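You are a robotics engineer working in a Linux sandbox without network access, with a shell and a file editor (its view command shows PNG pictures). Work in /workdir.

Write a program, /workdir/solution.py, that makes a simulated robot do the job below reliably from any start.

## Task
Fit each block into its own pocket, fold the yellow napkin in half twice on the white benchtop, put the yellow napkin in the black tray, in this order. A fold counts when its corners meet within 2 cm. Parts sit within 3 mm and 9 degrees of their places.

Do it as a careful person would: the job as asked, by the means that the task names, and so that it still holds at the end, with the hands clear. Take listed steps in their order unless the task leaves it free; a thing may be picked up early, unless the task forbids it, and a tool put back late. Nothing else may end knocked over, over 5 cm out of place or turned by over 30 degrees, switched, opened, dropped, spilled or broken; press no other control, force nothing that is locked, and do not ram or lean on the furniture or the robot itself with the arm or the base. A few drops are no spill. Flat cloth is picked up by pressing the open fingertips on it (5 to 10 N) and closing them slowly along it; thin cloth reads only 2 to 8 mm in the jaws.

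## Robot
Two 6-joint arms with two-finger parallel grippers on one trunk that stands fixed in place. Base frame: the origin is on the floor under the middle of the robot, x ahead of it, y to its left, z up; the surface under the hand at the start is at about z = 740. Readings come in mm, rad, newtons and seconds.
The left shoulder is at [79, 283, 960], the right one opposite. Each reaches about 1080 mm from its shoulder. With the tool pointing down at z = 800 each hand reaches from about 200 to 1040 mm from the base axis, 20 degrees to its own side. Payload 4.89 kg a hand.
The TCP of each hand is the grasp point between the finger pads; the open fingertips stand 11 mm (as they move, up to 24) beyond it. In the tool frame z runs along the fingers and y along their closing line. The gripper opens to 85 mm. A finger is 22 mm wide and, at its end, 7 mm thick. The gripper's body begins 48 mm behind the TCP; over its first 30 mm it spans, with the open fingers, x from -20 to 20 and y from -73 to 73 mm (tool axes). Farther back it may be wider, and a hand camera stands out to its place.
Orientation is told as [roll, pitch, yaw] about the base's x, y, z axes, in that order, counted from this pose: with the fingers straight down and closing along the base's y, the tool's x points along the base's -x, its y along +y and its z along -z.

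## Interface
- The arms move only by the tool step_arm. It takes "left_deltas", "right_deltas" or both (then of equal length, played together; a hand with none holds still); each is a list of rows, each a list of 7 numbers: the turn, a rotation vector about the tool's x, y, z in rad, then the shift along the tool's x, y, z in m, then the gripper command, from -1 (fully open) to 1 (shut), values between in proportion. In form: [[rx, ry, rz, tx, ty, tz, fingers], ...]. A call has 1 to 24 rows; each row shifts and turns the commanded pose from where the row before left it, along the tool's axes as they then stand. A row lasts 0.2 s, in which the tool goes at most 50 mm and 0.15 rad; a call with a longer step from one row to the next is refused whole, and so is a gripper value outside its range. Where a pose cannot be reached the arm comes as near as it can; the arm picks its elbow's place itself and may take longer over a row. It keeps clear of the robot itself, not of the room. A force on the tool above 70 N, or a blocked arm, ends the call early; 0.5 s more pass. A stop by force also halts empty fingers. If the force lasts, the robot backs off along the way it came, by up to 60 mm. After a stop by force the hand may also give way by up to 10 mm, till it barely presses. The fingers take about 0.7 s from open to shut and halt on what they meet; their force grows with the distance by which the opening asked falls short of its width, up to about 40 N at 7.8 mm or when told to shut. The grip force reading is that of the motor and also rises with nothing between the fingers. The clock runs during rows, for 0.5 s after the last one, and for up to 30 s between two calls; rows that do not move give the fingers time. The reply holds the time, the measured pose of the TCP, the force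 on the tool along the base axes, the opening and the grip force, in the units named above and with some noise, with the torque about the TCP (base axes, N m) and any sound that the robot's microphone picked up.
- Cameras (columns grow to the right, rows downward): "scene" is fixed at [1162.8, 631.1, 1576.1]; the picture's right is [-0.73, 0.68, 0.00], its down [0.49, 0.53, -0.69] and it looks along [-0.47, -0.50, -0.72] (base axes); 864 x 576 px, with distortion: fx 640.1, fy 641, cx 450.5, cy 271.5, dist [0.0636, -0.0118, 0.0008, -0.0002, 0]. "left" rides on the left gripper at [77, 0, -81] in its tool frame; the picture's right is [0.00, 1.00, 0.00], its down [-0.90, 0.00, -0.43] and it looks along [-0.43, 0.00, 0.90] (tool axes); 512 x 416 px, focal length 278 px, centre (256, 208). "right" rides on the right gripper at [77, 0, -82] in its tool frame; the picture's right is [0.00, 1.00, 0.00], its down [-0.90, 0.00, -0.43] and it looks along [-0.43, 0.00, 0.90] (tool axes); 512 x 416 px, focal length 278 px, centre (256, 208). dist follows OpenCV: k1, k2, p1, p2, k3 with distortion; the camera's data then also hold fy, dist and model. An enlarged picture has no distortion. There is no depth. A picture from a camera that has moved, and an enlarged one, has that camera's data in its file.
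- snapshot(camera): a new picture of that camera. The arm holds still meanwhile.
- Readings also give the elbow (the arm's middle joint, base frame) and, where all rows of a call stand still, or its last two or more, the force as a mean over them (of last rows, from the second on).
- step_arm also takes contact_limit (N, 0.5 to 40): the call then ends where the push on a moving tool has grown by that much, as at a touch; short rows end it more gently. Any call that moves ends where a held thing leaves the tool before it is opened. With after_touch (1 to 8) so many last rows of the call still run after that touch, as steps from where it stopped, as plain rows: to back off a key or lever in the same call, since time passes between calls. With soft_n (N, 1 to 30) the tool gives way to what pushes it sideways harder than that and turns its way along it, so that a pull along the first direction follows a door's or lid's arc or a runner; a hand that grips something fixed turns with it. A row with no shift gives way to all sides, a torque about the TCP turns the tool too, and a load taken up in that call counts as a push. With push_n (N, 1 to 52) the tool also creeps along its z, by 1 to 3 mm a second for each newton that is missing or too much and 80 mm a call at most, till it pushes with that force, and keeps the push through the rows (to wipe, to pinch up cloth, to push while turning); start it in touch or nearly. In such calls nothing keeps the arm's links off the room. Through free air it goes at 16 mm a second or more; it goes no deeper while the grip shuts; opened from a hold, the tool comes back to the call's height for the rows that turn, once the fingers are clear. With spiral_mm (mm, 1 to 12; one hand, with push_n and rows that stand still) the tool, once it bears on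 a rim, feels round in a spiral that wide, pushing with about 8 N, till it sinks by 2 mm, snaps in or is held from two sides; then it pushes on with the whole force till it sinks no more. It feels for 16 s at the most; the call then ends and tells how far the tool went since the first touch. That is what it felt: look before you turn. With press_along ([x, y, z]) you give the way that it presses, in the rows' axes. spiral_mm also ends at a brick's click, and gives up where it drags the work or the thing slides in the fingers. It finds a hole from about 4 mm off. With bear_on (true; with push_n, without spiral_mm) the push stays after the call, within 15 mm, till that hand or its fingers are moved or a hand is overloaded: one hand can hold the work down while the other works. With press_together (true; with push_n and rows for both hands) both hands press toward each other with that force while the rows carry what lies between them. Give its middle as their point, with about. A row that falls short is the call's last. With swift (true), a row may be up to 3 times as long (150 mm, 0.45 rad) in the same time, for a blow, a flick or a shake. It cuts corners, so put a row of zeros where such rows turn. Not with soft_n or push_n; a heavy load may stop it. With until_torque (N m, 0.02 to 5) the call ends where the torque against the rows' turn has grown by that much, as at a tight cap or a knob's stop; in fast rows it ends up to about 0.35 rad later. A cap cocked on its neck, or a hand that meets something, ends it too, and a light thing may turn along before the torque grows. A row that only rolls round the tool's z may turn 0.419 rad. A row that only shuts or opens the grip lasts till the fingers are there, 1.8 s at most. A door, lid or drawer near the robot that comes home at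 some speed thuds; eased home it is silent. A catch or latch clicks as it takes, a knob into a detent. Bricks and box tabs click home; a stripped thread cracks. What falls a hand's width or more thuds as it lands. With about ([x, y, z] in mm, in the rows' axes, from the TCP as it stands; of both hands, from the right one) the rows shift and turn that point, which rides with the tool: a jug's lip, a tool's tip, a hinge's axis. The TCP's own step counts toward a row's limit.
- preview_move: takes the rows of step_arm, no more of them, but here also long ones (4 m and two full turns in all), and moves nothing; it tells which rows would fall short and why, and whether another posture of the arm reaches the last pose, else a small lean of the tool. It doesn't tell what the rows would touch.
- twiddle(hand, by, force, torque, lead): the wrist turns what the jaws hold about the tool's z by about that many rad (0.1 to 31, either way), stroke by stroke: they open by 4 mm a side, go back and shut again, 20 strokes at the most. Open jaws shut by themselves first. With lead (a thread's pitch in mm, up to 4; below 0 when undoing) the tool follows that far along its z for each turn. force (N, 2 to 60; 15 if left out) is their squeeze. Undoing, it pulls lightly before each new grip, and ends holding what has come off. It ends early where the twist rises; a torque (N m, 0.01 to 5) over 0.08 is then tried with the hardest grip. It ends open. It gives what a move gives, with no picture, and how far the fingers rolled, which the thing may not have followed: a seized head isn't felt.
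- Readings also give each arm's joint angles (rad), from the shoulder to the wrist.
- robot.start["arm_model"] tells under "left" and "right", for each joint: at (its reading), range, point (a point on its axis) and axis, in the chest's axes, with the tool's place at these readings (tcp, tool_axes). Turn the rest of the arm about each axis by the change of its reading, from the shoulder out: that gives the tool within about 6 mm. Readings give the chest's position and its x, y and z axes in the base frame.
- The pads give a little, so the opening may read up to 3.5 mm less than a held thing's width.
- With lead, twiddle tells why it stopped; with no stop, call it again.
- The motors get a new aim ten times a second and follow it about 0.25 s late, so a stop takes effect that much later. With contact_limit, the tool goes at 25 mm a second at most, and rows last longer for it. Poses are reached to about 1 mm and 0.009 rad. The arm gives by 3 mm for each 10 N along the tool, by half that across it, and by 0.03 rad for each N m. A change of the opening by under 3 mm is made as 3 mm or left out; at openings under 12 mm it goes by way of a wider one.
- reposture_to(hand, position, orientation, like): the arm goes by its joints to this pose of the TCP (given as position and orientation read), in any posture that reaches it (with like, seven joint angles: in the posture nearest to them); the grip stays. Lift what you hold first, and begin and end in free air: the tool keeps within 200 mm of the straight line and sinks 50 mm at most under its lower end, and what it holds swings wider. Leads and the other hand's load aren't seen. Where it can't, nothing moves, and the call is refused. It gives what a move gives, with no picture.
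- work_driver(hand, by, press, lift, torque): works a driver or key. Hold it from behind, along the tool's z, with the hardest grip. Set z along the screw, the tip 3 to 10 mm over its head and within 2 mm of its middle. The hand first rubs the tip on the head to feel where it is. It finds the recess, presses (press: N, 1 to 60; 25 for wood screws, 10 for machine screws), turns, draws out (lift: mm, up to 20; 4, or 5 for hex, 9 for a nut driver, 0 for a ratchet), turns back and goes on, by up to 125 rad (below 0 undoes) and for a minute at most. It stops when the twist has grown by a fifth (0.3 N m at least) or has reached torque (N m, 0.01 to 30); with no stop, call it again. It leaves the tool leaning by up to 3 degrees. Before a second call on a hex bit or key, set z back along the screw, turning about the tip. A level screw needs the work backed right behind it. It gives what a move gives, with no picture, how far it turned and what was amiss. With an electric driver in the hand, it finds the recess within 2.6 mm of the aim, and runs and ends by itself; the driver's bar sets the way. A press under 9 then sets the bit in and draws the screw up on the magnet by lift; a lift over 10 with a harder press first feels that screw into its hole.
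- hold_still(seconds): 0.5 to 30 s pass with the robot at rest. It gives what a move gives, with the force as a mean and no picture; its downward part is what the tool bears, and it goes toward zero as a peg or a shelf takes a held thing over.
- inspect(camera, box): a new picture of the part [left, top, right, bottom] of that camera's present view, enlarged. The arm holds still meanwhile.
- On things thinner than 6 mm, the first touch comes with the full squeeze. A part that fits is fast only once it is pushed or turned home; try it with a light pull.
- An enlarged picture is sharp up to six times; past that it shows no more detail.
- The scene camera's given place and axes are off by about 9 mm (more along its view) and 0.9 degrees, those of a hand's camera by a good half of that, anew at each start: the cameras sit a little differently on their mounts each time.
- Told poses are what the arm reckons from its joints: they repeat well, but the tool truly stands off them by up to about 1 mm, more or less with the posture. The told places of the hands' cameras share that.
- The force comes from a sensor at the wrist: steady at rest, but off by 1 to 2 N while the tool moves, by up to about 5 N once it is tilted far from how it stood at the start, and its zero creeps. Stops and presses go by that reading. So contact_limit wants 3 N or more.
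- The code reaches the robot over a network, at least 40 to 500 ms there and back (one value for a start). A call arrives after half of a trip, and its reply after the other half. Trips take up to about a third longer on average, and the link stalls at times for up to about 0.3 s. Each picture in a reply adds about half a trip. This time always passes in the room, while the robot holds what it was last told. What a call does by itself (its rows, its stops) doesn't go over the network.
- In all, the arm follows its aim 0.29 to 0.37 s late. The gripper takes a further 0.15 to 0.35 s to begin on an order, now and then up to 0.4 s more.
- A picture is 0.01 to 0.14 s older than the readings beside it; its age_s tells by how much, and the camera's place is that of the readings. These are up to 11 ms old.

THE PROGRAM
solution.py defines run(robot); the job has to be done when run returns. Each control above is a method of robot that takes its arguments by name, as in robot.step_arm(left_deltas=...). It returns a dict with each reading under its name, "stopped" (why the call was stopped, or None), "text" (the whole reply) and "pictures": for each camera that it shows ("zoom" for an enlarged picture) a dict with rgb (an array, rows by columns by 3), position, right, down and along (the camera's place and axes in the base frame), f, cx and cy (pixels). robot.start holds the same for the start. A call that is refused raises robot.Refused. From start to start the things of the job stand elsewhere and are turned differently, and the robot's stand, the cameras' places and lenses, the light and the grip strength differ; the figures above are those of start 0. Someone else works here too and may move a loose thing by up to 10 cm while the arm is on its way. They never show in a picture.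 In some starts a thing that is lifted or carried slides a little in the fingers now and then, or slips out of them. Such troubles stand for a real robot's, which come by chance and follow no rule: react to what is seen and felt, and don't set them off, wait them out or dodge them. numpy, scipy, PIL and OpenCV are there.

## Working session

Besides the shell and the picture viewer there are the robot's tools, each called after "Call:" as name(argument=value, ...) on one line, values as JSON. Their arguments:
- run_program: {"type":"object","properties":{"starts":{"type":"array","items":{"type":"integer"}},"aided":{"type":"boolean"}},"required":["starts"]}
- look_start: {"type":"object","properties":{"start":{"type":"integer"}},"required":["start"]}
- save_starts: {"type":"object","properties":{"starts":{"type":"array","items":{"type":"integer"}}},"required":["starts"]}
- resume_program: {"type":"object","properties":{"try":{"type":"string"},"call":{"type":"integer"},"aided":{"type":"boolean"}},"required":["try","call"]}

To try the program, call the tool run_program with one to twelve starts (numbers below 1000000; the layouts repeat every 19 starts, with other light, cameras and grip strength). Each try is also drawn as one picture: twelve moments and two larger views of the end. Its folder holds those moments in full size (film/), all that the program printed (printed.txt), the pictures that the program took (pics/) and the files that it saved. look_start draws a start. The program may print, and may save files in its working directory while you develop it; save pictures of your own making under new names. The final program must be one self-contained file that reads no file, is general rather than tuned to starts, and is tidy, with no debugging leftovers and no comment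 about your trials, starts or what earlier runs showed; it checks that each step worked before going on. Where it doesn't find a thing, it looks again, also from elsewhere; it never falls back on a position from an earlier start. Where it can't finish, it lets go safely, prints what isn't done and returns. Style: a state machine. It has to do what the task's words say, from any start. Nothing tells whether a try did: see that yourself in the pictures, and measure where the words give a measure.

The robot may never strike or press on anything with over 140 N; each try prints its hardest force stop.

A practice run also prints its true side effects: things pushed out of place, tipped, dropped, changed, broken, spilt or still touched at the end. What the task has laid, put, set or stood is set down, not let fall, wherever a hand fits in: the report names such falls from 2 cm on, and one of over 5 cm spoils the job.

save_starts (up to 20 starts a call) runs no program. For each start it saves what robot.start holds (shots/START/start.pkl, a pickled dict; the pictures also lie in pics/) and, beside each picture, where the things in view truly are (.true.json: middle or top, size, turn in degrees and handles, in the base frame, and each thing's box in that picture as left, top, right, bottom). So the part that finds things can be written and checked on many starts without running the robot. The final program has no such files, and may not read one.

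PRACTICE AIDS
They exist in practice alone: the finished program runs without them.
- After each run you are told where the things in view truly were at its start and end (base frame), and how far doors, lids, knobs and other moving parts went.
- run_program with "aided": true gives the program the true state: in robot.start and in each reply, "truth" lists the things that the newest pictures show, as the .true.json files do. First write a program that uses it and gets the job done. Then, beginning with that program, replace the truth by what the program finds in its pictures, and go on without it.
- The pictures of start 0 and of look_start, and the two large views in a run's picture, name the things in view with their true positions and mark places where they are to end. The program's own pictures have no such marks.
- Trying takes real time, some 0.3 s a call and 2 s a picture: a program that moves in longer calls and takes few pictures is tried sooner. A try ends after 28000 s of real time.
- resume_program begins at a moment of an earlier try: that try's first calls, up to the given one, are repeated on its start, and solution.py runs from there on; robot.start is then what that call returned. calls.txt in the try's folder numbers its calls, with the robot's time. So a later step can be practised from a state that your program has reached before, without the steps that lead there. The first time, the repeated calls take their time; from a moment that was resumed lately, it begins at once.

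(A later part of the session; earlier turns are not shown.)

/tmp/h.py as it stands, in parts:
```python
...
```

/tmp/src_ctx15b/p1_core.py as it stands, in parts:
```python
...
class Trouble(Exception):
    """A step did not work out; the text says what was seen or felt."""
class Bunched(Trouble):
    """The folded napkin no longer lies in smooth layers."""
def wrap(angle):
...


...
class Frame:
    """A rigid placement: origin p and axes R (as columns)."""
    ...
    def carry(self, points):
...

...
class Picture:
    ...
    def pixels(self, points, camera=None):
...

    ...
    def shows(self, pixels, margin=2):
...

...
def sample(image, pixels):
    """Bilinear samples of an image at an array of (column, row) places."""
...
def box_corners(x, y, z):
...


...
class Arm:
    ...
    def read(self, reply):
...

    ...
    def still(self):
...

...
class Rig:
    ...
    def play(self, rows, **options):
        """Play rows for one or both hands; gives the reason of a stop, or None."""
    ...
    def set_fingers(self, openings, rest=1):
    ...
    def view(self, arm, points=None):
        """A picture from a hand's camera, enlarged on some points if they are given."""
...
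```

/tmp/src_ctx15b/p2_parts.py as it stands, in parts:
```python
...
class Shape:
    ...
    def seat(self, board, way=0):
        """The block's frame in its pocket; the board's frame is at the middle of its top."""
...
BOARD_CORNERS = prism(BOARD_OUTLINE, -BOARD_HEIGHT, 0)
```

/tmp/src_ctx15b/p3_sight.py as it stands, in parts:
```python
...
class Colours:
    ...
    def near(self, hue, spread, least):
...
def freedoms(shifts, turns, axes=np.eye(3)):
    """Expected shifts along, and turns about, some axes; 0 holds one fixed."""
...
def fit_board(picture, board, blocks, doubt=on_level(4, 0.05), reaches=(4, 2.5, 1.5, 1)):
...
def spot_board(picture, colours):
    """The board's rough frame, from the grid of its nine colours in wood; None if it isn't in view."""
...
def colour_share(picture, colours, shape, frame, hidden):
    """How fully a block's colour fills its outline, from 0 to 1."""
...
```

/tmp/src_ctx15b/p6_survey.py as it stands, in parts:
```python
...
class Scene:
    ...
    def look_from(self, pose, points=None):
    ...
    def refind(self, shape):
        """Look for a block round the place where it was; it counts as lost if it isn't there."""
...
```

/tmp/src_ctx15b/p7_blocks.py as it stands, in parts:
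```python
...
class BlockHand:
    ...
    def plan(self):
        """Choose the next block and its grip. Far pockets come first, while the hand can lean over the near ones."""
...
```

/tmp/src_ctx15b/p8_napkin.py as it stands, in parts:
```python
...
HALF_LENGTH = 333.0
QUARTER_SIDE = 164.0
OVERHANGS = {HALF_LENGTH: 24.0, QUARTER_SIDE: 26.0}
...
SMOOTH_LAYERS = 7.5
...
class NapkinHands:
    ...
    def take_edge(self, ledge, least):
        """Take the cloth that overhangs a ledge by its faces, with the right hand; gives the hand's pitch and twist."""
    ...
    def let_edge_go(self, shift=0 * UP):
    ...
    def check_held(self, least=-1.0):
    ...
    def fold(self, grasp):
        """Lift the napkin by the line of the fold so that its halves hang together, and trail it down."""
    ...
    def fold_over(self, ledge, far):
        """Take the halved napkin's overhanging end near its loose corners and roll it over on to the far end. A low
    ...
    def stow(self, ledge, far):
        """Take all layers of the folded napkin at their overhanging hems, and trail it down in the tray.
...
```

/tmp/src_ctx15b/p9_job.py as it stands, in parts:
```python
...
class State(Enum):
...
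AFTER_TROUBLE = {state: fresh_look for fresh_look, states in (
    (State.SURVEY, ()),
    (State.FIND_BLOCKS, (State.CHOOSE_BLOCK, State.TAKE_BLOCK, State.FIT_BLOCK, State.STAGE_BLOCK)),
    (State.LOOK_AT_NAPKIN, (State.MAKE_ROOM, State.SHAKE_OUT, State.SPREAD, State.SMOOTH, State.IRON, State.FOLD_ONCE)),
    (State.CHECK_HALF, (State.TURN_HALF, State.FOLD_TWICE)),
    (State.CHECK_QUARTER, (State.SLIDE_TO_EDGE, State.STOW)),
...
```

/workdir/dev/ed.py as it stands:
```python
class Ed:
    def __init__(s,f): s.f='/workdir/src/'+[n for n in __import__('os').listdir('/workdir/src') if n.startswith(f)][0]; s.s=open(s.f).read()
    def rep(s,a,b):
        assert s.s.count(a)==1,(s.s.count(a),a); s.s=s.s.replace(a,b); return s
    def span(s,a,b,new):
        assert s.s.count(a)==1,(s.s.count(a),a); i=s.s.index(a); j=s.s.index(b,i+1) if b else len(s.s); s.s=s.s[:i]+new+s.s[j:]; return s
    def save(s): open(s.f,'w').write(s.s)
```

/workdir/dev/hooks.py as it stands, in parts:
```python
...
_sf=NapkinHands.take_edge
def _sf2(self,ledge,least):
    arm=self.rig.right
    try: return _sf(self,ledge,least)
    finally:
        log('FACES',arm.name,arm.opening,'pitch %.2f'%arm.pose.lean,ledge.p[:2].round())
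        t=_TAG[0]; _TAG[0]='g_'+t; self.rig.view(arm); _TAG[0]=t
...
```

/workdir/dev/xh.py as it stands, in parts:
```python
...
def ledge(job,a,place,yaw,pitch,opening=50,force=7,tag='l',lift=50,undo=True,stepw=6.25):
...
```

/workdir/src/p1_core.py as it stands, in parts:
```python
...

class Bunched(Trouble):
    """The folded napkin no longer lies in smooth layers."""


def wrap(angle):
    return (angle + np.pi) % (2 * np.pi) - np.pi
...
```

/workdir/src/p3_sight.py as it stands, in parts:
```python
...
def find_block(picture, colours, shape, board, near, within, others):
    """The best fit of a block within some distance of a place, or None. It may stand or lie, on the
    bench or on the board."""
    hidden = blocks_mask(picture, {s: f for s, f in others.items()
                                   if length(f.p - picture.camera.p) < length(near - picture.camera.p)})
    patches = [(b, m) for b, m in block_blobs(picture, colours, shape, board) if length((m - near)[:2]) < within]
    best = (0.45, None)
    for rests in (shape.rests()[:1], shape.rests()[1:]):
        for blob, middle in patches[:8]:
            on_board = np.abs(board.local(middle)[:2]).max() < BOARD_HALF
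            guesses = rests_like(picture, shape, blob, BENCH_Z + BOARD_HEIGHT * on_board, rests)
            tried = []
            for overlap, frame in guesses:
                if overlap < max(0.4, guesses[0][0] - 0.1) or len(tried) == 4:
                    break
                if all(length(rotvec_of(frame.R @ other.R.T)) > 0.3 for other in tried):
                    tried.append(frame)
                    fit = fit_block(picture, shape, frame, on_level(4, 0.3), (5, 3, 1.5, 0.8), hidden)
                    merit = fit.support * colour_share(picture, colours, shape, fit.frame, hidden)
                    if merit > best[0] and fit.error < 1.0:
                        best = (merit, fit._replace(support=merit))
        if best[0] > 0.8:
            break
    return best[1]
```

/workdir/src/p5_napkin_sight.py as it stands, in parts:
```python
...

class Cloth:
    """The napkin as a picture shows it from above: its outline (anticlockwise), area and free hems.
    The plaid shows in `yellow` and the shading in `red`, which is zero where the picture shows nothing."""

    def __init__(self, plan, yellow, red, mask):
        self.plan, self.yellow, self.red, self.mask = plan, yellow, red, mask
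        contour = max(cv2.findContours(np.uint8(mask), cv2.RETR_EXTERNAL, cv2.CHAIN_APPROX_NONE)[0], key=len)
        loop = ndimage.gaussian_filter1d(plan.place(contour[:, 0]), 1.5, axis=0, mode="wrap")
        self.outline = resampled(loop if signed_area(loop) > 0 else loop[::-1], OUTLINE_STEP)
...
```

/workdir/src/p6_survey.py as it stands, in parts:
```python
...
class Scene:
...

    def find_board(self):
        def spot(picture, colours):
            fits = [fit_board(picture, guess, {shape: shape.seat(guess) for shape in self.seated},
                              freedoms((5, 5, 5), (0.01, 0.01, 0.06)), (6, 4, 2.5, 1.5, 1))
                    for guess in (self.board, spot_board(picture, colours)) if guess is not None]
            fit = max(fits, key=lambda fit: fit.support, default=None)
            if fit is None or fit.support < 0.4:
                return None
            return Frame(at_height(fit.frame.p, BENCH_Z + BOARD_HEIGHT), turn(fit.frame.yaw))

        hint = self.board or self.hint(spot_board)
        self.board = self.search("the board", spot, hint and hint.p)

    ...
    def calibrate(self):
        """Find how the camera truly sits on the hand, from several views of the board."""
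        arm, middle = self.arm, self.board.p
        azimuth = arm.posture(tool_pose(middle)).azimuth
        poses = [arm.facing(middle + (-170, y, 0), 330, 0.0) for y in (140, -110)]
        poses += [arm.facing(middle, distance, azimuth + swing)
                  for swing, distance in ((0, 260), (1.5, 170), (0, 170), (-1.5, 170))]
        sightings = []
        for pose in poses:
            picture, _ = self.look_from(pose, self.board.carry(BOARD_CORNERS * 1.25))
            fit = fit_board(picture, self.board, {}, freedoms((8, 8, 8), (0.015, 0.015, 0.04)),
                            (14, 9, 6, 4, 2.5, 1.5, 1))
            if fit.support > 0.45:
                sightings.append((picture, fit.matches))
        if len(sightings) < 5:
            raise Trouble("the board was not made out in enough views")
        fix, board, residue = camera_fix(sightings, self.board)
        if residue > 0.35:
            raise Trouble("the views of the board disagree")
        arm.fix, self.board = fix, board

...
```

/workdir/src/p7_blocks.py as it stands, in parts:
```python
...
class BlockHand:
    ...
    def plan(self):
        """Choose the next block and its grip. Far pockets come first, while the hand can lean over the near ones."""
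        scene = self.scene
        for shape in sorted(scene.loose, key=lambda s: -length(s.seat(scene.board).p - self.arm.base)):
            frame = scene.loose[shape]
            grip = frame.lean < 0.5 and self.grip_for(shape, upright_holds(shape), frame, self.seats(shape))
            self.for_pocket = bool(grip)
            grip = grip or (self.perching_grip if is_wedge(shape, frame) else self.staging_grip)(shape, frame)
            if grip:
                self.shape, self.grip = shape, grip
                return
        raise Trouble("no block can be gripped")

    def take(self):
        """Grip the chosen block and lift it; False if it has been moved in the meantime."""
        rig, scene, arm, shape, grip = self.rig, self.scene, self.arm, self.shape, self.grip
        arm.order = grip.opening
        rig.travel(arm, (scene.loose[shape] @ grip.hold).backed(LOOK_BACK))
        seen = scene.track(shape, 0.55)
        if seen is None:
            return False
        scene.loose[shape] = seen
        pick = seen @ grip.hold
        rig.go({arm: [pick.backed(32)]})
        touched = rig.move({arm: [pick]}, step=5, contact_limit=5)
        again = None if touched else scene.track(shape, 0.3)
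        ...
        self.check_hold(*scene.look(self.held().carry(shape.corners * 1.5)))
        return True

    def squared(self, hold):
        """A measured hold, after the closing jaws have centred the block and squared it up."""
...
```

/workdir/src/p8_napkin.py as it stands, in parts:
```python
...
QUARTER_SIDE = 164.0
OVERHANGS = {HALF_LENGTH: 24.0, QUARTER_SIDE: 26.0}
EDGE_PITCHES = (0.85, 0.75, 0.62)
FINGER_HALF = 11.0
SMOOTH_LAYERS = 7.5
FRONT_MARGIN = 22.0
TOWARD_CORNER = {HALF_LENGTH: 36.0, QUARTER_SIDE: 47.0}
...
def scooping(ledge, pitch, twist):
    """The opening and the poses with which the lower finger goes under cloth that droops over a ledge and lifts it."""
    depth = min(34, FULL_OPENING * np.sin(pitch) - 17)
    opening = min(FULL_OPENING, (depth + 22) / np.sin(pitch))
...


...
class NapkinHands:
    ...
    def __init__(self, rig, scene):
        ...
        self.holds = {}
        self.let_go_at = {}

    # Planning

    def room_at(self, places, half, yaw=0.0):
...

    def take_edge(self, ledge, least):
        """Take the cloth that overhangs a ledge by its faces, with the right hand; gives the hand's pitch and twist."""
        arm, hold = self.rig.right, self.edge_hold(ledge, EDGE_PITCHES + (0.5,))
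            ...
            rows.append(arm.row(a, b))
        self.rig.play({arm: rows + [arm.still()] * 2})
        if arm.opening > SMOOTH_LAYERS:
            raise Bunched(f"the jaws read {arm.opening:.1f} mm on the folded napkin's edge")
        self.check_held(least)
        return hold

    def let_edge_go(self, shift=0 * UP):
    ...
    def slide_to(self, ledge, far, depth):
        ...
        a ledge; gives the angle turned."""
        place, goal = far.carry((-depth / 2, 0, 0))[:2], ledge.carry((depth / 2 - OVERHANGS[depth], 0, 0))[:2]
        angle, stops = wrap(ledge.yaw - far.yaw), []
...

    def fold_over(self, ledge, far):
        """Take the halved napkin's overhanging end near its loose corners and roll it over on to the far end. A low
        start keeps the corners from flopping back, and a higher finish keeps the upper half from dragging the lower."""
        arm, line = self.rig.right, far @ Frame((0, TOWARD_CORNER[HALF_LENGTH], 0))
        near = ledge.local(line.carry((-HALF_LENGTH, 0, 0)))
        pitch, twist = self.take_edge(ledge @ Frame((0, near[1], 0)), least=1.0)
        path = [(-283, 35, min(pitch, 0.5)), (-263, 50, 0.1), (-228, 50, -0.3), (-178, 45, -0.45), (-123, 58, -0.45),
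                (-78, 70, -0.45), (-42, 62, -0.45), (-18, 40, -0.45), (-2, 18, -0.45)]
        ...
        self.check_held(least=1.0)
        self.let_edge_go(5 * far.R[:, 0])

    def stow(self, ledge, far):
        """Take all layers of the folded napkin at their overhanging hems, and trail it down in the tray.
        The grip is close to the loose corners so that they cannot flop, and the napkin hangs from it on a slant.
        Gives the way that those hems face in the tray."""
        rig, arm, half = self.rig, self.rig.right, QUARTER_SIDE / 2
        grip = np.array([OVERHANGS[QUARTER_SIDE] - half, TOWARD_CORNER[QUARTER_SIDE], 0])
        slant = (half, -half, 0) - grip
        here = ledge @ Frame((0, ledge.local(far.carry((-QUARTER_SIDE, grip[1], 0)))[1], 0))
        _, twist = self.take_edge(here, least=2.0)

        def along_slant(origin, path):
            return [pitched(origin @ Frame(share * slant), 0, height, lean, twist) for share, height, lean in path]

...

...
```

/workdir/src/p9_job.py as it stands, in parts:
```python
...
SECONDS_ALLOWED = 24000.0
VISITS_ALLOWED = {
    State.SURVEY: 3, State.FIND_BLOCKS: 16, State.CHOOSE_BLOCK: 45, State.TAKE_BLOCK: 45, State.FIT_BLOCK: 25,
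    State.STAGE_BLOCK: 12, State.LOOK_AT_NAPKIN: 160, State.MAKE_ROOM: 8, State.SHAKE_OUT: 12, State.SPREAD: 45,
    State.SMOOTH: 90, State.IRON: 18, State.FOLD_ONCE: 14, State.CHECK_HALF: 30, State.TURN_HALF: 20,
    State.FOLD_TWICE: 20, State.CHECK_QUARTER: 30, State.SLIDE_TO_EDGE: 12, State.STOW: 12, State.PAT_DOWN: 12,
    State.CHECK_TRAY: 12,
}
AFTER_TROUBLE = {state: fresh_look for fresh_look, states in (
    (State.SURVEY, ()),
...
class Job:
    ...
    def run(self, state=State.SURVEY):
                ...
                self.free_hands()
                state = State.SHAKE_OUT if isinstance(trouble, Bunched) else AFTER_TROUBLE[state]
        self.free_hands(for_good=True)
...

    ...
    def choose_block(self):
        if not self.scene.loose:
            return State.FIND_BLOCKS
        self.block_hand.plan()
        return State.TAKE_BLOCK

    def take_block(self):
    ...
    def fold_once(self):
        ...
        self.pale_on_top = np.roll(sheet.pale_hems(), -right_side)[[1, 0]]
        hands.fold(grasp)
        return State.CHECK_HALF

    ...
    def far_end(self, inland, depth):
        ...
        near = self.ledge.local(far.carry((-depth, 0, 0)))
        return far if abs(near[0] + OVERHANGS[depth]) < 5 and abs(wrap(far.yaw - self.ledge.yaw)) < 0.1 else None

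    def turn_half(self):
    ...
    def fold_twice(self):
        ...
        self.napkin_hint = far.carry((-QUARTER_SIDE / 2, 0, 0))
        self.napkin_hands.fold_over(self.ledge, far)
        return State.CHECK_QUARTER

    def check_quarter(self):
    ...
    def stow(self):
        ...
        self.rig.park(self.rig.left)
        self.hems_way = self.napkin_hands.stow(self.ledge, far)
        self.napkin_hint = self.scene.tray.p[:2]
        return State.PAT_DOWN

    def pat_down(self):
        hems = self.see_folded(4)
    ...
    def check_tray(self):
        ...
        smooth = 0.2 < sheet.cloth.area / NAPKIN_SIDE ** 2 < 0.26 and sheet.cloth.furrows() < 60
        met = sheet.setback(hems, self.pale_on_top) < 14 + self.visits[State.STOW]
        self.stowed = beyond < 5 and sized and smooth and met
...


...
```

View /workdir/v/a.png

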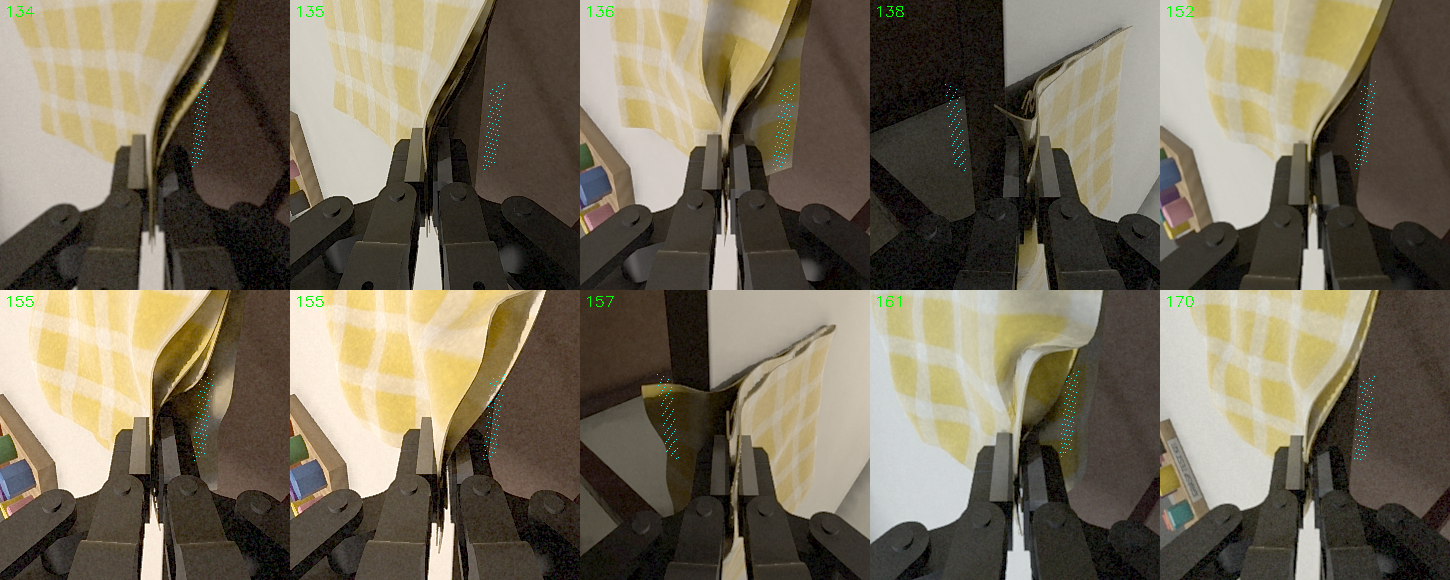

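```bash
cd /workdir && cat > /tmp/e2.py <<'EOF'
exec(open('dev/ed.py').read())
e=Ed('p1')
e.rep('''class Bunched(Trouble):
    """The folded napkin no longer lies in smooth layers."""


''','')
e.save()

e=Ed('p3')
e.rep('''                    merit = fit.support * colour_share(picture, colours, shape, fit.frame, hidden)
''','''                    merit = fit.support * colour_share(picture, colours, shape, fit.frame, hidden)
                    merit *= 1.0 if picture.shows(picture.pixels(fit.frame.carry(shape.corners))).all() else 0.7
''')
e.rep('''It may stand or lie, on the
    bench or on the board."""''','''It may stand or lie, on the
    bench or on the board; a fit that is only partly in view counts for less."""''')
e.save()

e=Ed('p5')
e.rep('''class Cloth:''','''def hangs_over(picture, ledge):
    """Whether a picture from beside a ledge shows cloth that hangs down in the shade below it."""
    places = ledge.carry(box_corners((-7,), np.arange(-24, 25, 2), np.arange(-20, -10, 1.5)))
    red, green, blue = sample(cv2.GaussianBlur(np.float32(picture.rgb), (0, 0), 2), picture.pixels(places)).T
    return np.median((green - blue) / (red + green + 6)) > 0.185


class Cloth:''')
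e.save()

e=Ed('p6')
e.span('    def find_board(self):','            if fit is None or fit.support < 0.4:','''    def best_board_fit(self, picture, colours, doubt, reaches):
        """The better of the fits from where the board was last seen and from a search of the picture; or None."""
        fits = [fit_board(picture, guess, {shape: shape.seat(guess) for shape in self.seated}, doubt, reaches)
                for guess in (self.board, spot_board(picture, colours)) if guess is not None]
        return max(fits, key=lambda fit: fit.support, default=None)

    def find_board(self):
        def spot(picture, colours):
            fit = self.best_board_fit(picture, colours, freedoms((5, 5, 5), (0.01, 0.01, 0.06)), (6, 4, 2.5, 1.5, 1))
''')
e.rep('''            picture, _ = self.look_from(pose, self.board.carry(BOARD_CORNERS * 1.25))
            fit = fit_board(picture, self.board, {}, freedoms((8, 8, 8), (0.015, 0.015, 0.04)),
                            (14, 9, 6, 4, 2.5, 1.5, 1))
''','''            picture, colours = self.look_from(pose, self.board.carry(BOARD_CORNERS * 1.25))
            fit = self.best_board_fit(picture, colours, freedoms((8, 8, 8), (0.015, 0.015, 0.04)),
                                      (14, 9, 6, 4, 2.5, 1.5, 1))
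''')
e.save()

e=Ed('p7')
e.rep('''        """Choose the next block and its grip. Far pockets come first, while the hand can lean over the near ones."""''',
'''        """Choose the next block and its grip; False if there is none. Far pockets come first, while the hand
        can lean over the near ones."""''')
e.rep('''                return
        raise Trouble("no block can be gripped")
''','''                return True
        return False
''')
e.save()

e=Ed('p8')
e.rep("SMOOTH_LAYERS = 7.5\n","")
e.rep("OVERHANGS = {HALF_LENGTH: 24.0, QUARTER_SIDE: 26.0}","OVERHANGS = {HALF_LENGTH: 24.0, QUARTER_SIDE: 24.5}")
e.rep("depth = min(34, FULL","depth = min(38, FULL")
e.rep('''        self.let_go_at = {}

''','''        self.let_go_at = {}
        self.overhangs = dict(OVERHANGS)

''')
e.rep('''        self.rig.play({arm: rows + [arm.still()] * 2})
        if arm.opening > SMOOTH_LAYERS:
            raise Bunched(f"the jaws read {arm.opening:.1f} mm on the folded napkin's edge")
        self.check_held(least)
        return hold
''','''        self.rig.play({arm: rows + [arm.still()] * 4})
        self.rig.set_fingers({arm: 0}, rest=3)
        self.check_held(least)
        if hangs_over(self.rig.view(arm), ledge):
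            self.let_edge_go()
            self.overhangs[depth] = max(self.overhangs[depth] - 4, 18)
            return None
        return hold
''')
e.rep('''    def take_edge(self, ledge, least):
        """Take the cloth that overhangs a ledge by its faces, with the right hand; gives the hand's pitch and twist."""''',
'''    def take_edge(self, ledge, depth, least):
        """Take the overhanging end of a folded napkin of some depth by its faces, with the right hand; gives the
        hand's pitch and twist. If a layer droops too far to be caught, it lets go, asks for less overhang
        and gives None."""''')
e.rep("depth / 2 - OVERHANGS[depth]","depth / 2 - self.overhangs[depth]")
e.rep('''        pitch, twist = self.take_edge(ledge @ Frame((0, near[1], 0)), least=1.0)
''','''        hold = self.take_edge(ledge @ Frame((0, near[1], 0)), HALF_LENGTH, least=1.0)
        if hold is None:
            return False
        pitch, twist = hold
''')
e.rep('''dragging the lower."""''','''dragging the lower.
        False if a layer was missed."""''')
e.rep('''        self.let_edge_go(5 * far.R[:, 0])
''','''        self.let_edge_go(5 * far.R[:, 0])
        return True
''')
e.rep("Gives the way that those hems face in the tray.","Gives the way that those hems face in the tray, or None if a layer was missed.")
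e.rep("grip = np.array([OVERHANGS[QUARTER_SIDE] - half","grip = np.array([self.overhangs[QUARTER_SIDE] - half")
e.rep('''        _, twist = self.take_edge(here, least=2.0)
''','''        hold = self.take_edge(here, QUARTER_SIDE, least=2.0)
        if hold is None:
            return None
''')
e.rep("0, height, lean, twist) for share","0, height, lean, hold[1]) for share")
e.save()

e=Ed('p9')
e.rep("state = State.SHAKE_OUT if isinstance(trouble, Bunched) else AFTER_TROUBLE[state]","state = AFTER_TROUBLE[state]")
e.span('VISITS_ALLOWED = {','AFTER_TROUBLE =','''VISITS_ALLOWED = {
    State.SURVEY: 5, State.FIND_BLOCKS: 16, State.CHOOSE_BLOCK: 45, State.TAKE_BLOCK: 45, State.FIT_BLOCK: 25,
    State.STAGE_BLOCK: 12, State.LOOK_AT_NAPKIN: 400, State.MAKE_ROOM: 16, State.SHAKE_OUT: 35, State.SPREAD: 120,
    State.SMOOTH: 240, State.IRON: 45, State.FOLD_ONCE: 24, State.CHECK_HALF: 50, State.TURN_HALF: 40,
    State.FOLD_TWICE: 40, State.CHECK_QUARTER: 40, State.SLIDE_TO_EDGE: 30, State.STOW: 36, State.PAT_DOWN: 16,
    State.CHECK_TRAY: 20,
}
''')
e.rep('''        if not self.scene.loose:
            return State.FIND_BLOCKS
        self.block_hand.plan()
        return State.TAKE_BLOCK
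''','''        scene, hand = self.scene, self.block_hand
        if not scene.loose:
            return State.FIND_BLOCKS
        if not hand.plan():
            for shape in list(scene.loose):
                scene.refind(shape)
            if not hand.plan():
                raise Trouble("no block can be gripped")
        return State.TAKE_BLOCK
''')
e.rep('''        return far if abs(near[0] + OVERHANGS[depth]) < 5 and abs(wrap(far.yaw - self.ledge.yaw)) < 0.1 else None
''','''        excess = -near[0] - self.napkin_hands.overhangs[depth]
        return far if -5 < excess < 4.5 and abs(wrap(far.yaw - self.ledge.yaw)) < 0.1 else None
''')
e.rep('''        self.napkin_hands.fold_over(self.ledge, far)
        return State.CHECK_QUARTER
''','''        return State.CHECK_QUARTER if self.napkin_hands.fold_over(self.ledge, far) else State.FOLD_TWICE
''')
e.rep('''        self.hems_way = self.napkin_hands.stow(self.ledge, far)
        self.napkin_hint = self.scene.tray.p[:2]
''','''        hems_way = self.napkin_hands.stow(self.ledge, far)
        if hems_way is None:
            return State.STOW
        self.napkin_hint, self.hems_way = self.scene.tray.p[:2], hems_way
''')
e.rep("< 14 + self.visits[State.STOW]","< 14 + self.visits[State.CHECK_TRAY]")
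e.rep('''        hands.fold(grasp)
''','''        hands.overhangs = dict(OVERHANGS)
        hands.fold(grasp)
''')
e.save()
EOF
python3 /tmp/e2.py; awk 'length>120{print FILENAME": "FNR}' src/p*.py; sed -i 's/def _sf2(self,ledge,least):/def _sf2(self,ledge,depth,least):/; s/try: return _sf(self,ledge,least)/try: r=_sf(self,ledge,depth,least); log("EDGE",r); return r/; s/^        t=_TAG\[0\]; _TAG\[0\]=.g_.+t; self.rig.view(arm); _TAG\[0\]=t/        pass/' dev/hooks.py; python3 /tmp/h.py | tail -4
for x in 170:443 170:953 154:542 158:437 154:737 158:850; do s=${x%:*}; c=${x#*:}; grep -E "^\[$c .*(CLOTH|GAPS|TRAY)" runs/095_start$s/log.txt | cut -c1-170; done; grep -hE "FAR" runs/095_start*/log.txt | awk '{print $7}' | tr '\n' ' '; python3 dev/pc.py 4 400 95 170:443,444,953,954 154:542,543 158:437,438
```

```text
173 (1.0, array([1., 0., 0.]), 0.0) true fit 1.0 [167.  80.]
175 None true fit 1.0 [ -3. 139.]
177 None true fit 1.0 [251. -27.]
179 (0.65, array([  7., -10., -12.]), 1.57) true fit 1.0 [  5. 251.]
[443 911s/1575] CLOTH area 0.22 sides [184, 158, 142, 168] misfit 8 hems [(172, 2), (162, 2), (142, 1), (80, 1)]
[443 911s/1575] TRAY [[-92, -68], [91, -69], [49, 83], [-91, 100]] [[-93, 92, 5], [-91, -65, 5], [76, -63, 5], [44, 88, 18]]
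[443 911s/1575] GAPS check_tray [11, 12, 11, 5, 5, 3] MAX 13 [[7, 3, 8], [10, 6, 5], [7, 7, 5]]
[953 2100s/3870] CLOTH area 0.23 sides [150, 165, 169, 165] misfit 6 hems [(160, 2), (142, 1), (137, 2), (137, 1)]
[953 2100s/3870] GAPS check_quarter [5, 9, 2, 5, 3, 7] MAX 9 [[4, 2, 3], [9, 0, 2], [2, 1, 1]]
[542 1109s/2019] CLOTH area 0.23 sides [165, 162, 159, 162] misfit 4 hems [(167, 2), (165, 2), (160, 2), (127, 1)]
[542 1109s/2019] GAPS check_quarter [7, 7, 7, 6, 12, 12] MAX 12 [[3, 2, 6], [2, -4, 6], [-7, 1, -1]]
[437 874s/1418] CLOTH area 0.23 sides [151, 161, 169, 165] misfit 5 hems [(167, 2), (130, 1), (102, 1), (82, 1)]
[437 874s/1418] GAPS check_quarter [16, 9, 4, 8, 17, 9] MAX 18 [[16, -1, 5], [8, 1, 4], [0, 4, -1]]
[737 1552s/2861] CLOTH area 0.46 sides [333, 167, 331, 155] misfit 7 hems [(342, 2), (282, 1), (150, 2), (147, 2)]
[737 1552s/2861] GAPS check_half [10, 334, 331, 334, 331, 15] MAX 334 
[850 1861s/3441] CLOTH area 0.48 sides [336, 165, 334, 163] misfit 6 hems [(335, 2), (332, 2), (160, 2), (142, 1)]
[850 1861s/3441] GAPS check_half [9, 338, 334, 330, 326, 11] MAX 338 
22.35 29.35 20.92 22.56 22.48 27.66 21.49 27.96 39.66 27.47 19.56 25.38 20.23 22.07 29.86 21.03 27.59 25.39 28.11 24.7 27.6 22.46 27.49 24.5 26.24 22.34 25.32 24.15 
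```

View /workdir/v/a.png

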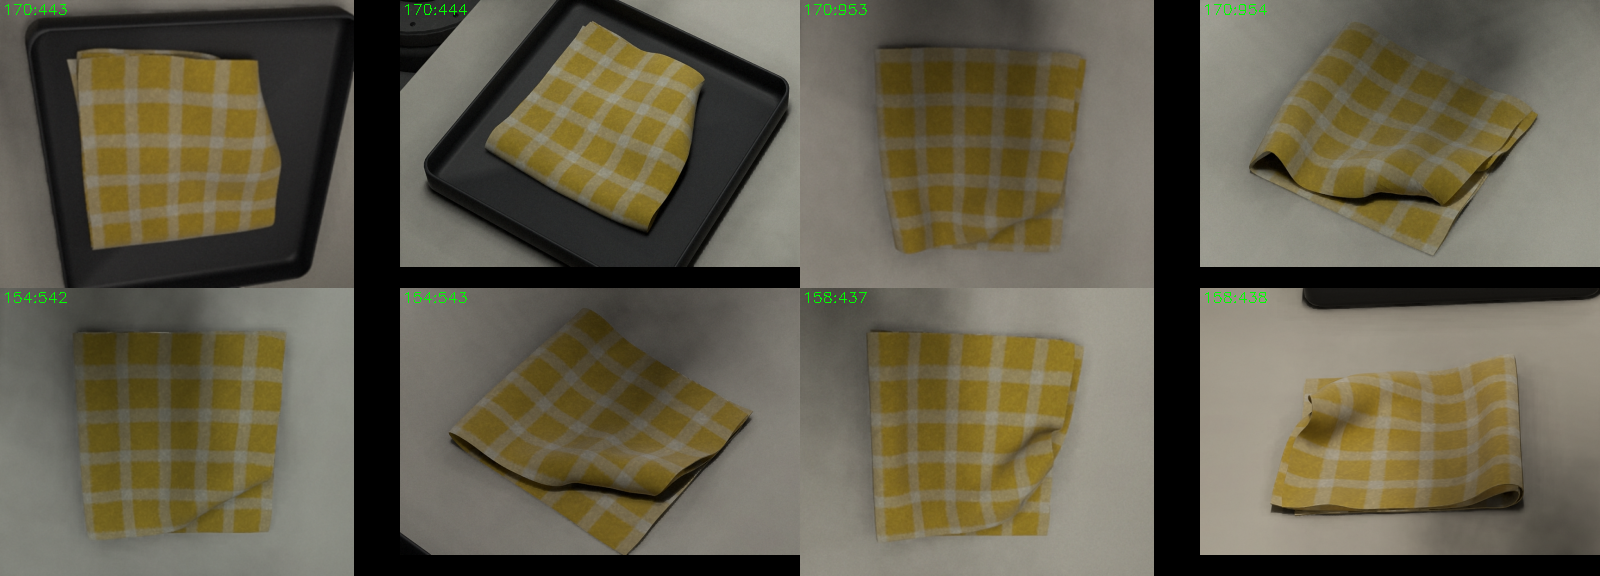

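```bash
cd /workdir && cat src/p9_job.py
```

```text
# ---------------------------------------------------------------- the job

class State(Enum):
    SURVEY = auto()
    FIND_BLOCKS = auto()
    CHOOSE_BLOCK = auto()
    TAKE_BLOCK = auto()
    FIT_BLOCK = auto()
    STAGE_BLOCK = auto()
    LOOK_AT_NAPKIN = auto()
    MAKE_ROOM = auto()
    SHAKE_OUT = auto()
    SPREAD = auto()
    SMOOTH = auto()
    IRON = auto()
    FOLD_ONCE = auto()
    CHECK_HALF = auto()
    TURN_HALF = auto()
    FOLD_TWICE = auto()
    CHECK_QUARTER = auto()
    SLIDE_TO_EDGE = auto()
    STOW = auto()
    PAT_DOWN = auto()
    CHECK_TRAY = auto()
    DONE = auto()


SECONDS_ALLOWED = 24000.0
VISITS_ALLOWED = {
    State.SURVEY: 5, State.FIND_BLOCKS: 16, State.CHOOSE_BLOCK: 45, State.TAKE_BLOCK: 45, State.FIT_BLOCK: 25,
    State.STAGE_BLOCK: 12, State.LOOK_AT_NAPKIN: 400, State.MAKE_ROOM: 16, State.SHAKE_OUT: 35, State.SPREAD: 120,
    State.SMOOTH: 240, State.IRON: 45, State.FOLD_ONCE: 24, State.CHECK_HALF: 50, State.TURN_HALF: 40,
    State.FOLD_TWICE: 40, State.CHECK_QUARTER: 40, State.SLIDE_TO_EDGE: 30, State.STOW: 36, State.PAT_DOWN: 16,
    State.CHECK_TRAY: 20,
}
AFTER_TROUBLE = {state: fresh_look for fresh_look, states in (
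    (State.SURVEY, ()),
    (State.FIND_BLOCKS, (State.CHOOSE_BLOCK, State.TAKE_BLOCK, State.FIT_BLOCK, State.STAGE_BLOCK)),
    (State.LOOK_AT_NAPKIN, (State.MAKE_ROOM, State.SHAKE_OUT, State.SPREAD, State.SMOOTH, State.IRON, State.FOLD_ONCE)),
    (State.CHECK_HALF, (State.TURN_HALF, State.FOLD_TWICE)),
    (State.CHECK_QUARTER, (State.SLIDE_TO_EDGE, State.STOW)),
    (State.CHECK_TRAY, (State.PAT_DOWN,)),
) for state in (fresh_look, *states)}


class Job:
    """The state machine. Each state's method gives the next state, or raises Trouble."""

    def __init__(self, robot):
        self.rig = Rig(robot)
        self.scene = Scene(self.rig)
        self.block_hand = BlockHand(self.rig, self.scene)
        self.napkin_hands = NapkinHands(self.rig, self.scene)
        self.random = np.random.default_rng(0)
        self.napkin_hint = self.sheet = self.hems_way = self.pleat = self.ledge = self.tray_home = None
        self.pale_on_top = None
        self.poor_spreads = self.turn_overs = 0
        self.tugs, self.flap_ways, self.tucks = [], [], []
        self.stowed = False
        self.visits = dict.fromkeys(State, 0)

    def run(self, state=State.SURVEY):
        deadline = time.monotonic() + SECONDS_ALLOWED
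        while state is not State.DONE:
            self.visits[state] += 1
            if self.visits[state] > VISITS_ALLOWED[state] or time.monotonic() > deadline:
                break
            try:
                state = getattr(self, state.name.lower())()
            except Trouble as trouble:
                print(f"{state.name}: {trouble}")
                self.free_hands()
                state = AFTER_TROUBLE[state]
        self.free_hands(for_good=True)
        self.report(state)

    def report(self, state):
        undone = [f"the {shape.name} block is not in its pocket" for shape in SHAPES if shape not in self.scene.seated]
        if not self.stowed:
            undone.append("the napkin is not in the tray, folded twice")
        print(f"Gave up at {state.name}: {'; '.join(undone)}." if undone else "Done.")

    def free_hands(self, for_good=False):
        """Set down whatever is held, and lift the hands clear."""
        hand = self.block_hand
        try:
            if hand.hold is not None and hand.arm.opening > 8:
                hand.set_aside()
            hand.hold = None
            self.napkin_hands.put_down()
            if for_good:
                for arm in self.rig.arms:
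                    self.rig.park(arm)
        except Trouble as trouble:
            print(f"letting go: {trouble}")

    def survey(self):
        scene = self.scene
        self.rig.park(self.rig.right)
        scene.find_board()
        scene.calibrate()
        scene.find_front()
        scene.find_napkin()
        if scene.tray is None:
            scene.find_tray()
        return State.FIND_BLOCKS

    def find_blocks(self):
        scene = self.scene
        self.rig.left.order = FULL_OPENING
        scene.loose = {}
        scene.check_pockets()
        if len(scene.seated) == len(SHAPES):
            return State.DONE if self.stowed else State.LOOK_AT_NAPKIN
        scene.find_blocks()
        return State.CHOOSE_BLOCK

    def choose_block(self):
        scene, hand = self.scene, self.block_hand
        if not scene.loose:
            return State.FIND_BLOCKS
        if not hand.plan():
            for shape in list(scene.loose):
                scene.refind(shape)
            if not hand.plan():
                raise Trouble("no block can be gripped")
        return State.TAKE_BLOCK

    def take_block(self):
        hand = self.block_hand
        if hand.take():
            return State.FIT_BLOCK if hand.for_pocket else State.STAGE_BLOCK
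        self.scene.refind(hand.shape)
        return State.CHOOSE_BLOCK if hand.shape in self.scene.loose else State.FIND_BLOCKS

    def fit_block(self):
        hand = self.block_hand
        if not hand.fit():
            raise Trouble(f"the {hand.shape.name} block will not go into its pocket")
        return State.CHOOSE_BLOCK if hand.check_seated() else State.FIND_BLOCKS

    def stage_block(self):
        self.block_hand.set_down(self.block_hand.grip.goal)
        return State.CHOOSE_BLOCK

    def see_napkin(self, layers=1):
        self.rig.left.order = FULL_OPENING
        self.rig.park(self.rig.right)
        hint, self.napkin_hint = self.napkin_hint, None
        self.sheet = Sheet(self.scene.find_napkin(hint, layers))
        return self.sheet

    def look_at_napkin(self):
        sheet = self.see_napkin()
        if self.napkin_hands.lane()[1] < 8 and self.tray_home is None:
            return State.MAKE_ROOM
        open_share = sheet.cloth.area / NAPKIN_SIDE ** 2
        yielding = open_share > min(0.745 + 0.028 * len(self.tugs), 0.86)
        if yielding if self.tugs else sheet.nearly_flat():
            return State.SMOOTH
        self.poor_spreads = self.poor_spreads + 1 if open_share < 0.6 else 0
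        return State.SHAKE_OUT if self.poor_spreads > 4 else State.SPREAD

    def make_room(self):
        self.tray_home = self.scene.tray.p[1]
        self.napkin_hands.shift_tray(-min(42.0, 2 * (16 - self.napkin_hands.lane()[1])))
        return State.LOOK_AT_NAPKIN

    def shake_out(self):
        cloth, hands = self.scene.napkin, self.napkin_hands
        spots = sorted(pinch_spots(self.scene), key=lambda spot: -spot.cornered - spot.worth - self.random.random())
        inner = [spot.place + 10 * unit(cloth.middle - spot.place) for spot in spots]
        if self.hems_way is not None:
            inner.sort(key=lambda place: -place @ (self.hems_way - left_of(self.hems_way)))
        self.napkin_hint, self.poor_spreads, self.hems_way, self.tugs = hands.lane()[0], 0, None, []
        hands.shake_out(inner + [cloth.middle])
        return State.LOOK_AT_NAPKIN

    def spread(self):
        scene, hands = self.scene, self.napkin_hands
        doubt = min(4 + 2 * self.visits[State.SPREAD], 25)
        tucks, self.tucks = self.tucks, []
        pairs = spreading_pairs(scene, tucks or hands.let_go_at.values(), self.random, doubt)
        plan = hands.plan_spread(pairs, turn_over=bool(tucks))
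        if plan is None:
            return State.SHAKE_OUT
        self.napkin_hint, self.hems_way, self.tugs, self.flap_ways = hands.lane()[0], None, [], []
        hands.spread(*plan)
        self.pleat = np.mean(list(hands.let_go_at.values()), 0)
        return State.LOOK_AT_NAPKIN

    def smooth(self):
        """Draw out the pleats that the spreading has left, and then square the weave.
        A flap doesn't yield to that, and cloth that is missing along the hands' line is one:
        it takes a new spreading."""
        hands, pleat = self.napkin_hands, self.sheet.middle if self.pleat is None else self.pleat
        edges, diagonals = self.sheet.slacks()
        for last in self.tugs[-1:]:
            same = min(edges + diagonals, key=lambda slack: length(slack.ends.mean(0) - last.ends.mean(0))
                       - 200 * abs(slack.way @ last.way))
            if last.amount > 14 and same.amount > 0.8 * last.amount:
                self.flap_ways.append(last.way)
        edge, diagonal = (max(slacks, key=lambda slack: slack.amount) for slacks in (edges, diagonals))
        due = [slack for slack in edges if slack.amount >= 8 + len(self.tugs)]
        if not due and diagonal.amount < 4 + len(self.tugs) / 2:
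            return State.IRON
        due = [slack for slack in due or [diagonal] if all(abs(slack.way @ way) < 0.9 for way in self.flap_ways)]
        if not due or len(self.tugs) >= 8:
            return State.IRON if edge.amount < 16 and diagonal.amount < 9 else State.SPREAD
        slack = max(due, key=lambda slack: slack.amount)
        by = min(slack.amount + 6, 105)
        self.tugs.append(slack)
        flap = slack.amount > 55 and abs(slack.way @ towards(ACROSS)) > 0.9
        plan = not flap and hands.plan_tug(sorted(slack.ends, key=lambda end: -length(end - pleat)), by)
        if not plan:
            return State.SPREAD
        hands.tug(*plan, by)
        return State.LOOK_AT_NAPKIN

    def iron(self):
        """Brush out dog-ears and press the corners flat. A dog-ear that stays is tucked under,
        so the napkin is turned over."""
        ears = self.sheet.dog_ears()
        for corner, out in ears:
            self.napkin_hands.iron(corner, out, press=False)
        if ears and self.see_napkin().dog_ears() and self.turn_overs < 4:
            self.tucks = [corner for corner, _ in self.sheet.dog_ears()]
            self.turn_overs += 1
            return State.SPREAD
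        for corner, out in self.sheet.tips():
            self.napkin_hands.iron(corner, out)
        self.see_napkin()
        return State.FOLD_ONCE

    def fold_once(self):
        sheet, hands, plans = self.sheet, self.napkin_hands, []
        for side, on_top in product(range(4), (True, False)):
            weave = sheet.open_from(side)
            if weave:
                ends = sheet.fold_ends(weave)
                grasp = hands.plan_fold(*(ends[::-1] if on_top else ends))
                if grasp:
                    lack = weave.lacks[:, int(not on_top)].max()
                    cost = grasp.cost + 0.2 * abs(wrap(grasp.line - ACROSS)) + 0.05 * lack
                    plans.append((cost, grasp, side if on_top else side + 2))
        if not plans:
            return State.SPREAD
        self.napkin_hint, self.hems_way = hands.halving_stations(0)[-1].middle - (NAPKIN_SIDE / 5, 0), towards(np.pi)
        _, grasp, right_side = min(plans, key=lambda plan: plan[0])
        self.pale_on_top = np.roll(sheet.pale_hems(), -right_side)[[1, 0]]
        hands.overhangs = dict(OVERHANGS)
        hands.fold(grasp)
        return State.CHECK_HALF

    def see_folded(self, layers):
        """See the folded napkin; gives the side at which its hems lie on each other."""
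        side = self.see_napkin(layers).side_facing(self.hems_way)
        self.hems_way = self.sheet.outward(side)
        return side

    def check_half(self):
        hems = self.see_folded(2)
        patience = self.visits[State.FOLD_ONCE] // 3
        sized = self.sheet.measures(HALF_LENGTH, QUARTER_SIDE + 1, (11 + patience, 7 + patience), hems)
        neat = sized and self.sheet.misfit < 11
        return State.TURN_HALF if neat and self.sheet.mismatch(hems) < 11 + 2 * patience else State.SPREAD

    def bring_to_ledge(self, inland, depth):
        """Slide the folded napkin till it overhangs a ledge, with the edge that now faces some way as its far end."""
        hands = self.napkin_hands
        self.ledge = hands.find_ledge(self.sheet.middle[1], depth)
        self.rig.park(self.rig.left)
        self.napkin_hint = self.ledge.carry((depth / 2, 0, 0))
        angle = hands.slide_to(self.ledge, self.sheet.end(inland), depth)
        self.hems_way = turn(angle)[:2, :2] @ self.hems_way

    def far_end(self, inland, depth):
        """The frame of the folded napkin's far end if its near end overhangs the ledge as it should, or else None."""
        far = self.sheet.end(inland)
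        near = self.ledge.local(far.carry((-depth, 0, 0)))
        excess = -near[0] - self.napkin_hands.overhangs[depth]
        return far if -5 < excess < 4.5 and abs(wrap(far.yaw - self.ledge.yaw)) < 0.1 else None

    def turn_half(self):
        self.bring_to_ledge(-left_of(self.hems_way), HALF_LENGTH)
        return State.FOLD_TWICE

    def fold_twice(self):
        hems = self.see_folded(2)
        if not self.sheet.measures(HALF_LENGTH - 15, QUARTER_SIDE, (25, 15), hems):
            return State.SPREAD
        far = self.far_end(-left_of(self.hems_way), HALF_LENGTH)
        if far is None:
            return State.TURN_HALF
        self.rig.park(self.rig.left)
        self.napkin_hint = far.carry((-QUARTER_SIDE / 2, 0, 0))
        return State.CHECK_QUARTER if self.napkin_hands.fold_over(self.ledge, far) else State.FOLD_TWICE

    def check_quarter(self):
        hems, sheet = self.see_folded(4), self.sheet
        tolerance = 9 + self.visits[State.FOLD_ONCE] // 3
        neat = sheet.measures(QUARTER_SIDE, QUARTER_SIDE, tolerance) and sheet.misfit < tolerance + 2
        met = neat and sheet.cloth.furrows() < 40 and sheet.setback(hems, self.pale_on_top) < tolerance + 9
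        return State.SLIDE_TO_EDGE if met else State.SHAKE_OUT

    def slide_to_edge(self):
        self.bring_to_ledge(-self.hems_way, QUARTER_SIDE)
        if self.tray_home is not None:
            self.napkin_hands.shift_tray(self.tray_home - self.scene.tray.p[1])
            self.tray_home = None
        return State.STOW

    def stow(self):
        self.see_folded(4)
        far = self.far_end(-self.hems_way, QUARTER_SIDE)
        if far is None:
            return State.SLIDE_TO_EDGE
        self.rig.park(self.rig.left)
        hems_way = self.napkin_hands.stow(self.ledge, far)
        if hems_way is None:
            return State.STOW
        self.napkin_hint, self.hems_way = self.scene.tray.p[:2], hems_way
        return State.PAT_DOWN

    def pat_down(self):
        hems = self.see_folded(4)
        self.rig.park(self.rig.left)
        self.napkin_hands.iron(*self.sheet.tips()[hems], TRAY_FLOOR + 5)
        return State.CHECK_TRAY

    def check_tray(self):
        hems, sheet = self.see_folded(4), self.sheet
        beyond = outside_by(TRAY_OUTLINE, self.scene.tray.local(at_height(sheet.cloth.outline, BENCH_Z))[:, :2]).max()
        sized = sheet.measures(QUARTER_SIDE + 3, QUARTER_SIDE + 3, 30, skew=0.3)
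        smooth = 0.2 < sheet.cloth.area / NAPKIN_SIDE ** 2 < 0.26 and sheet.cloth.furrows() < 60
        met = sheet.setback(hems, self.pale_on_top) < 14 + self.visits[State.CHECK_TRAY]
        self.stowed = beyond < 5 and sized and smooth and met
        return State.FIND_BLOCKS if self.stowed else State.SHAKE_OUT


def run(robot):
    Job(robot).run()
```

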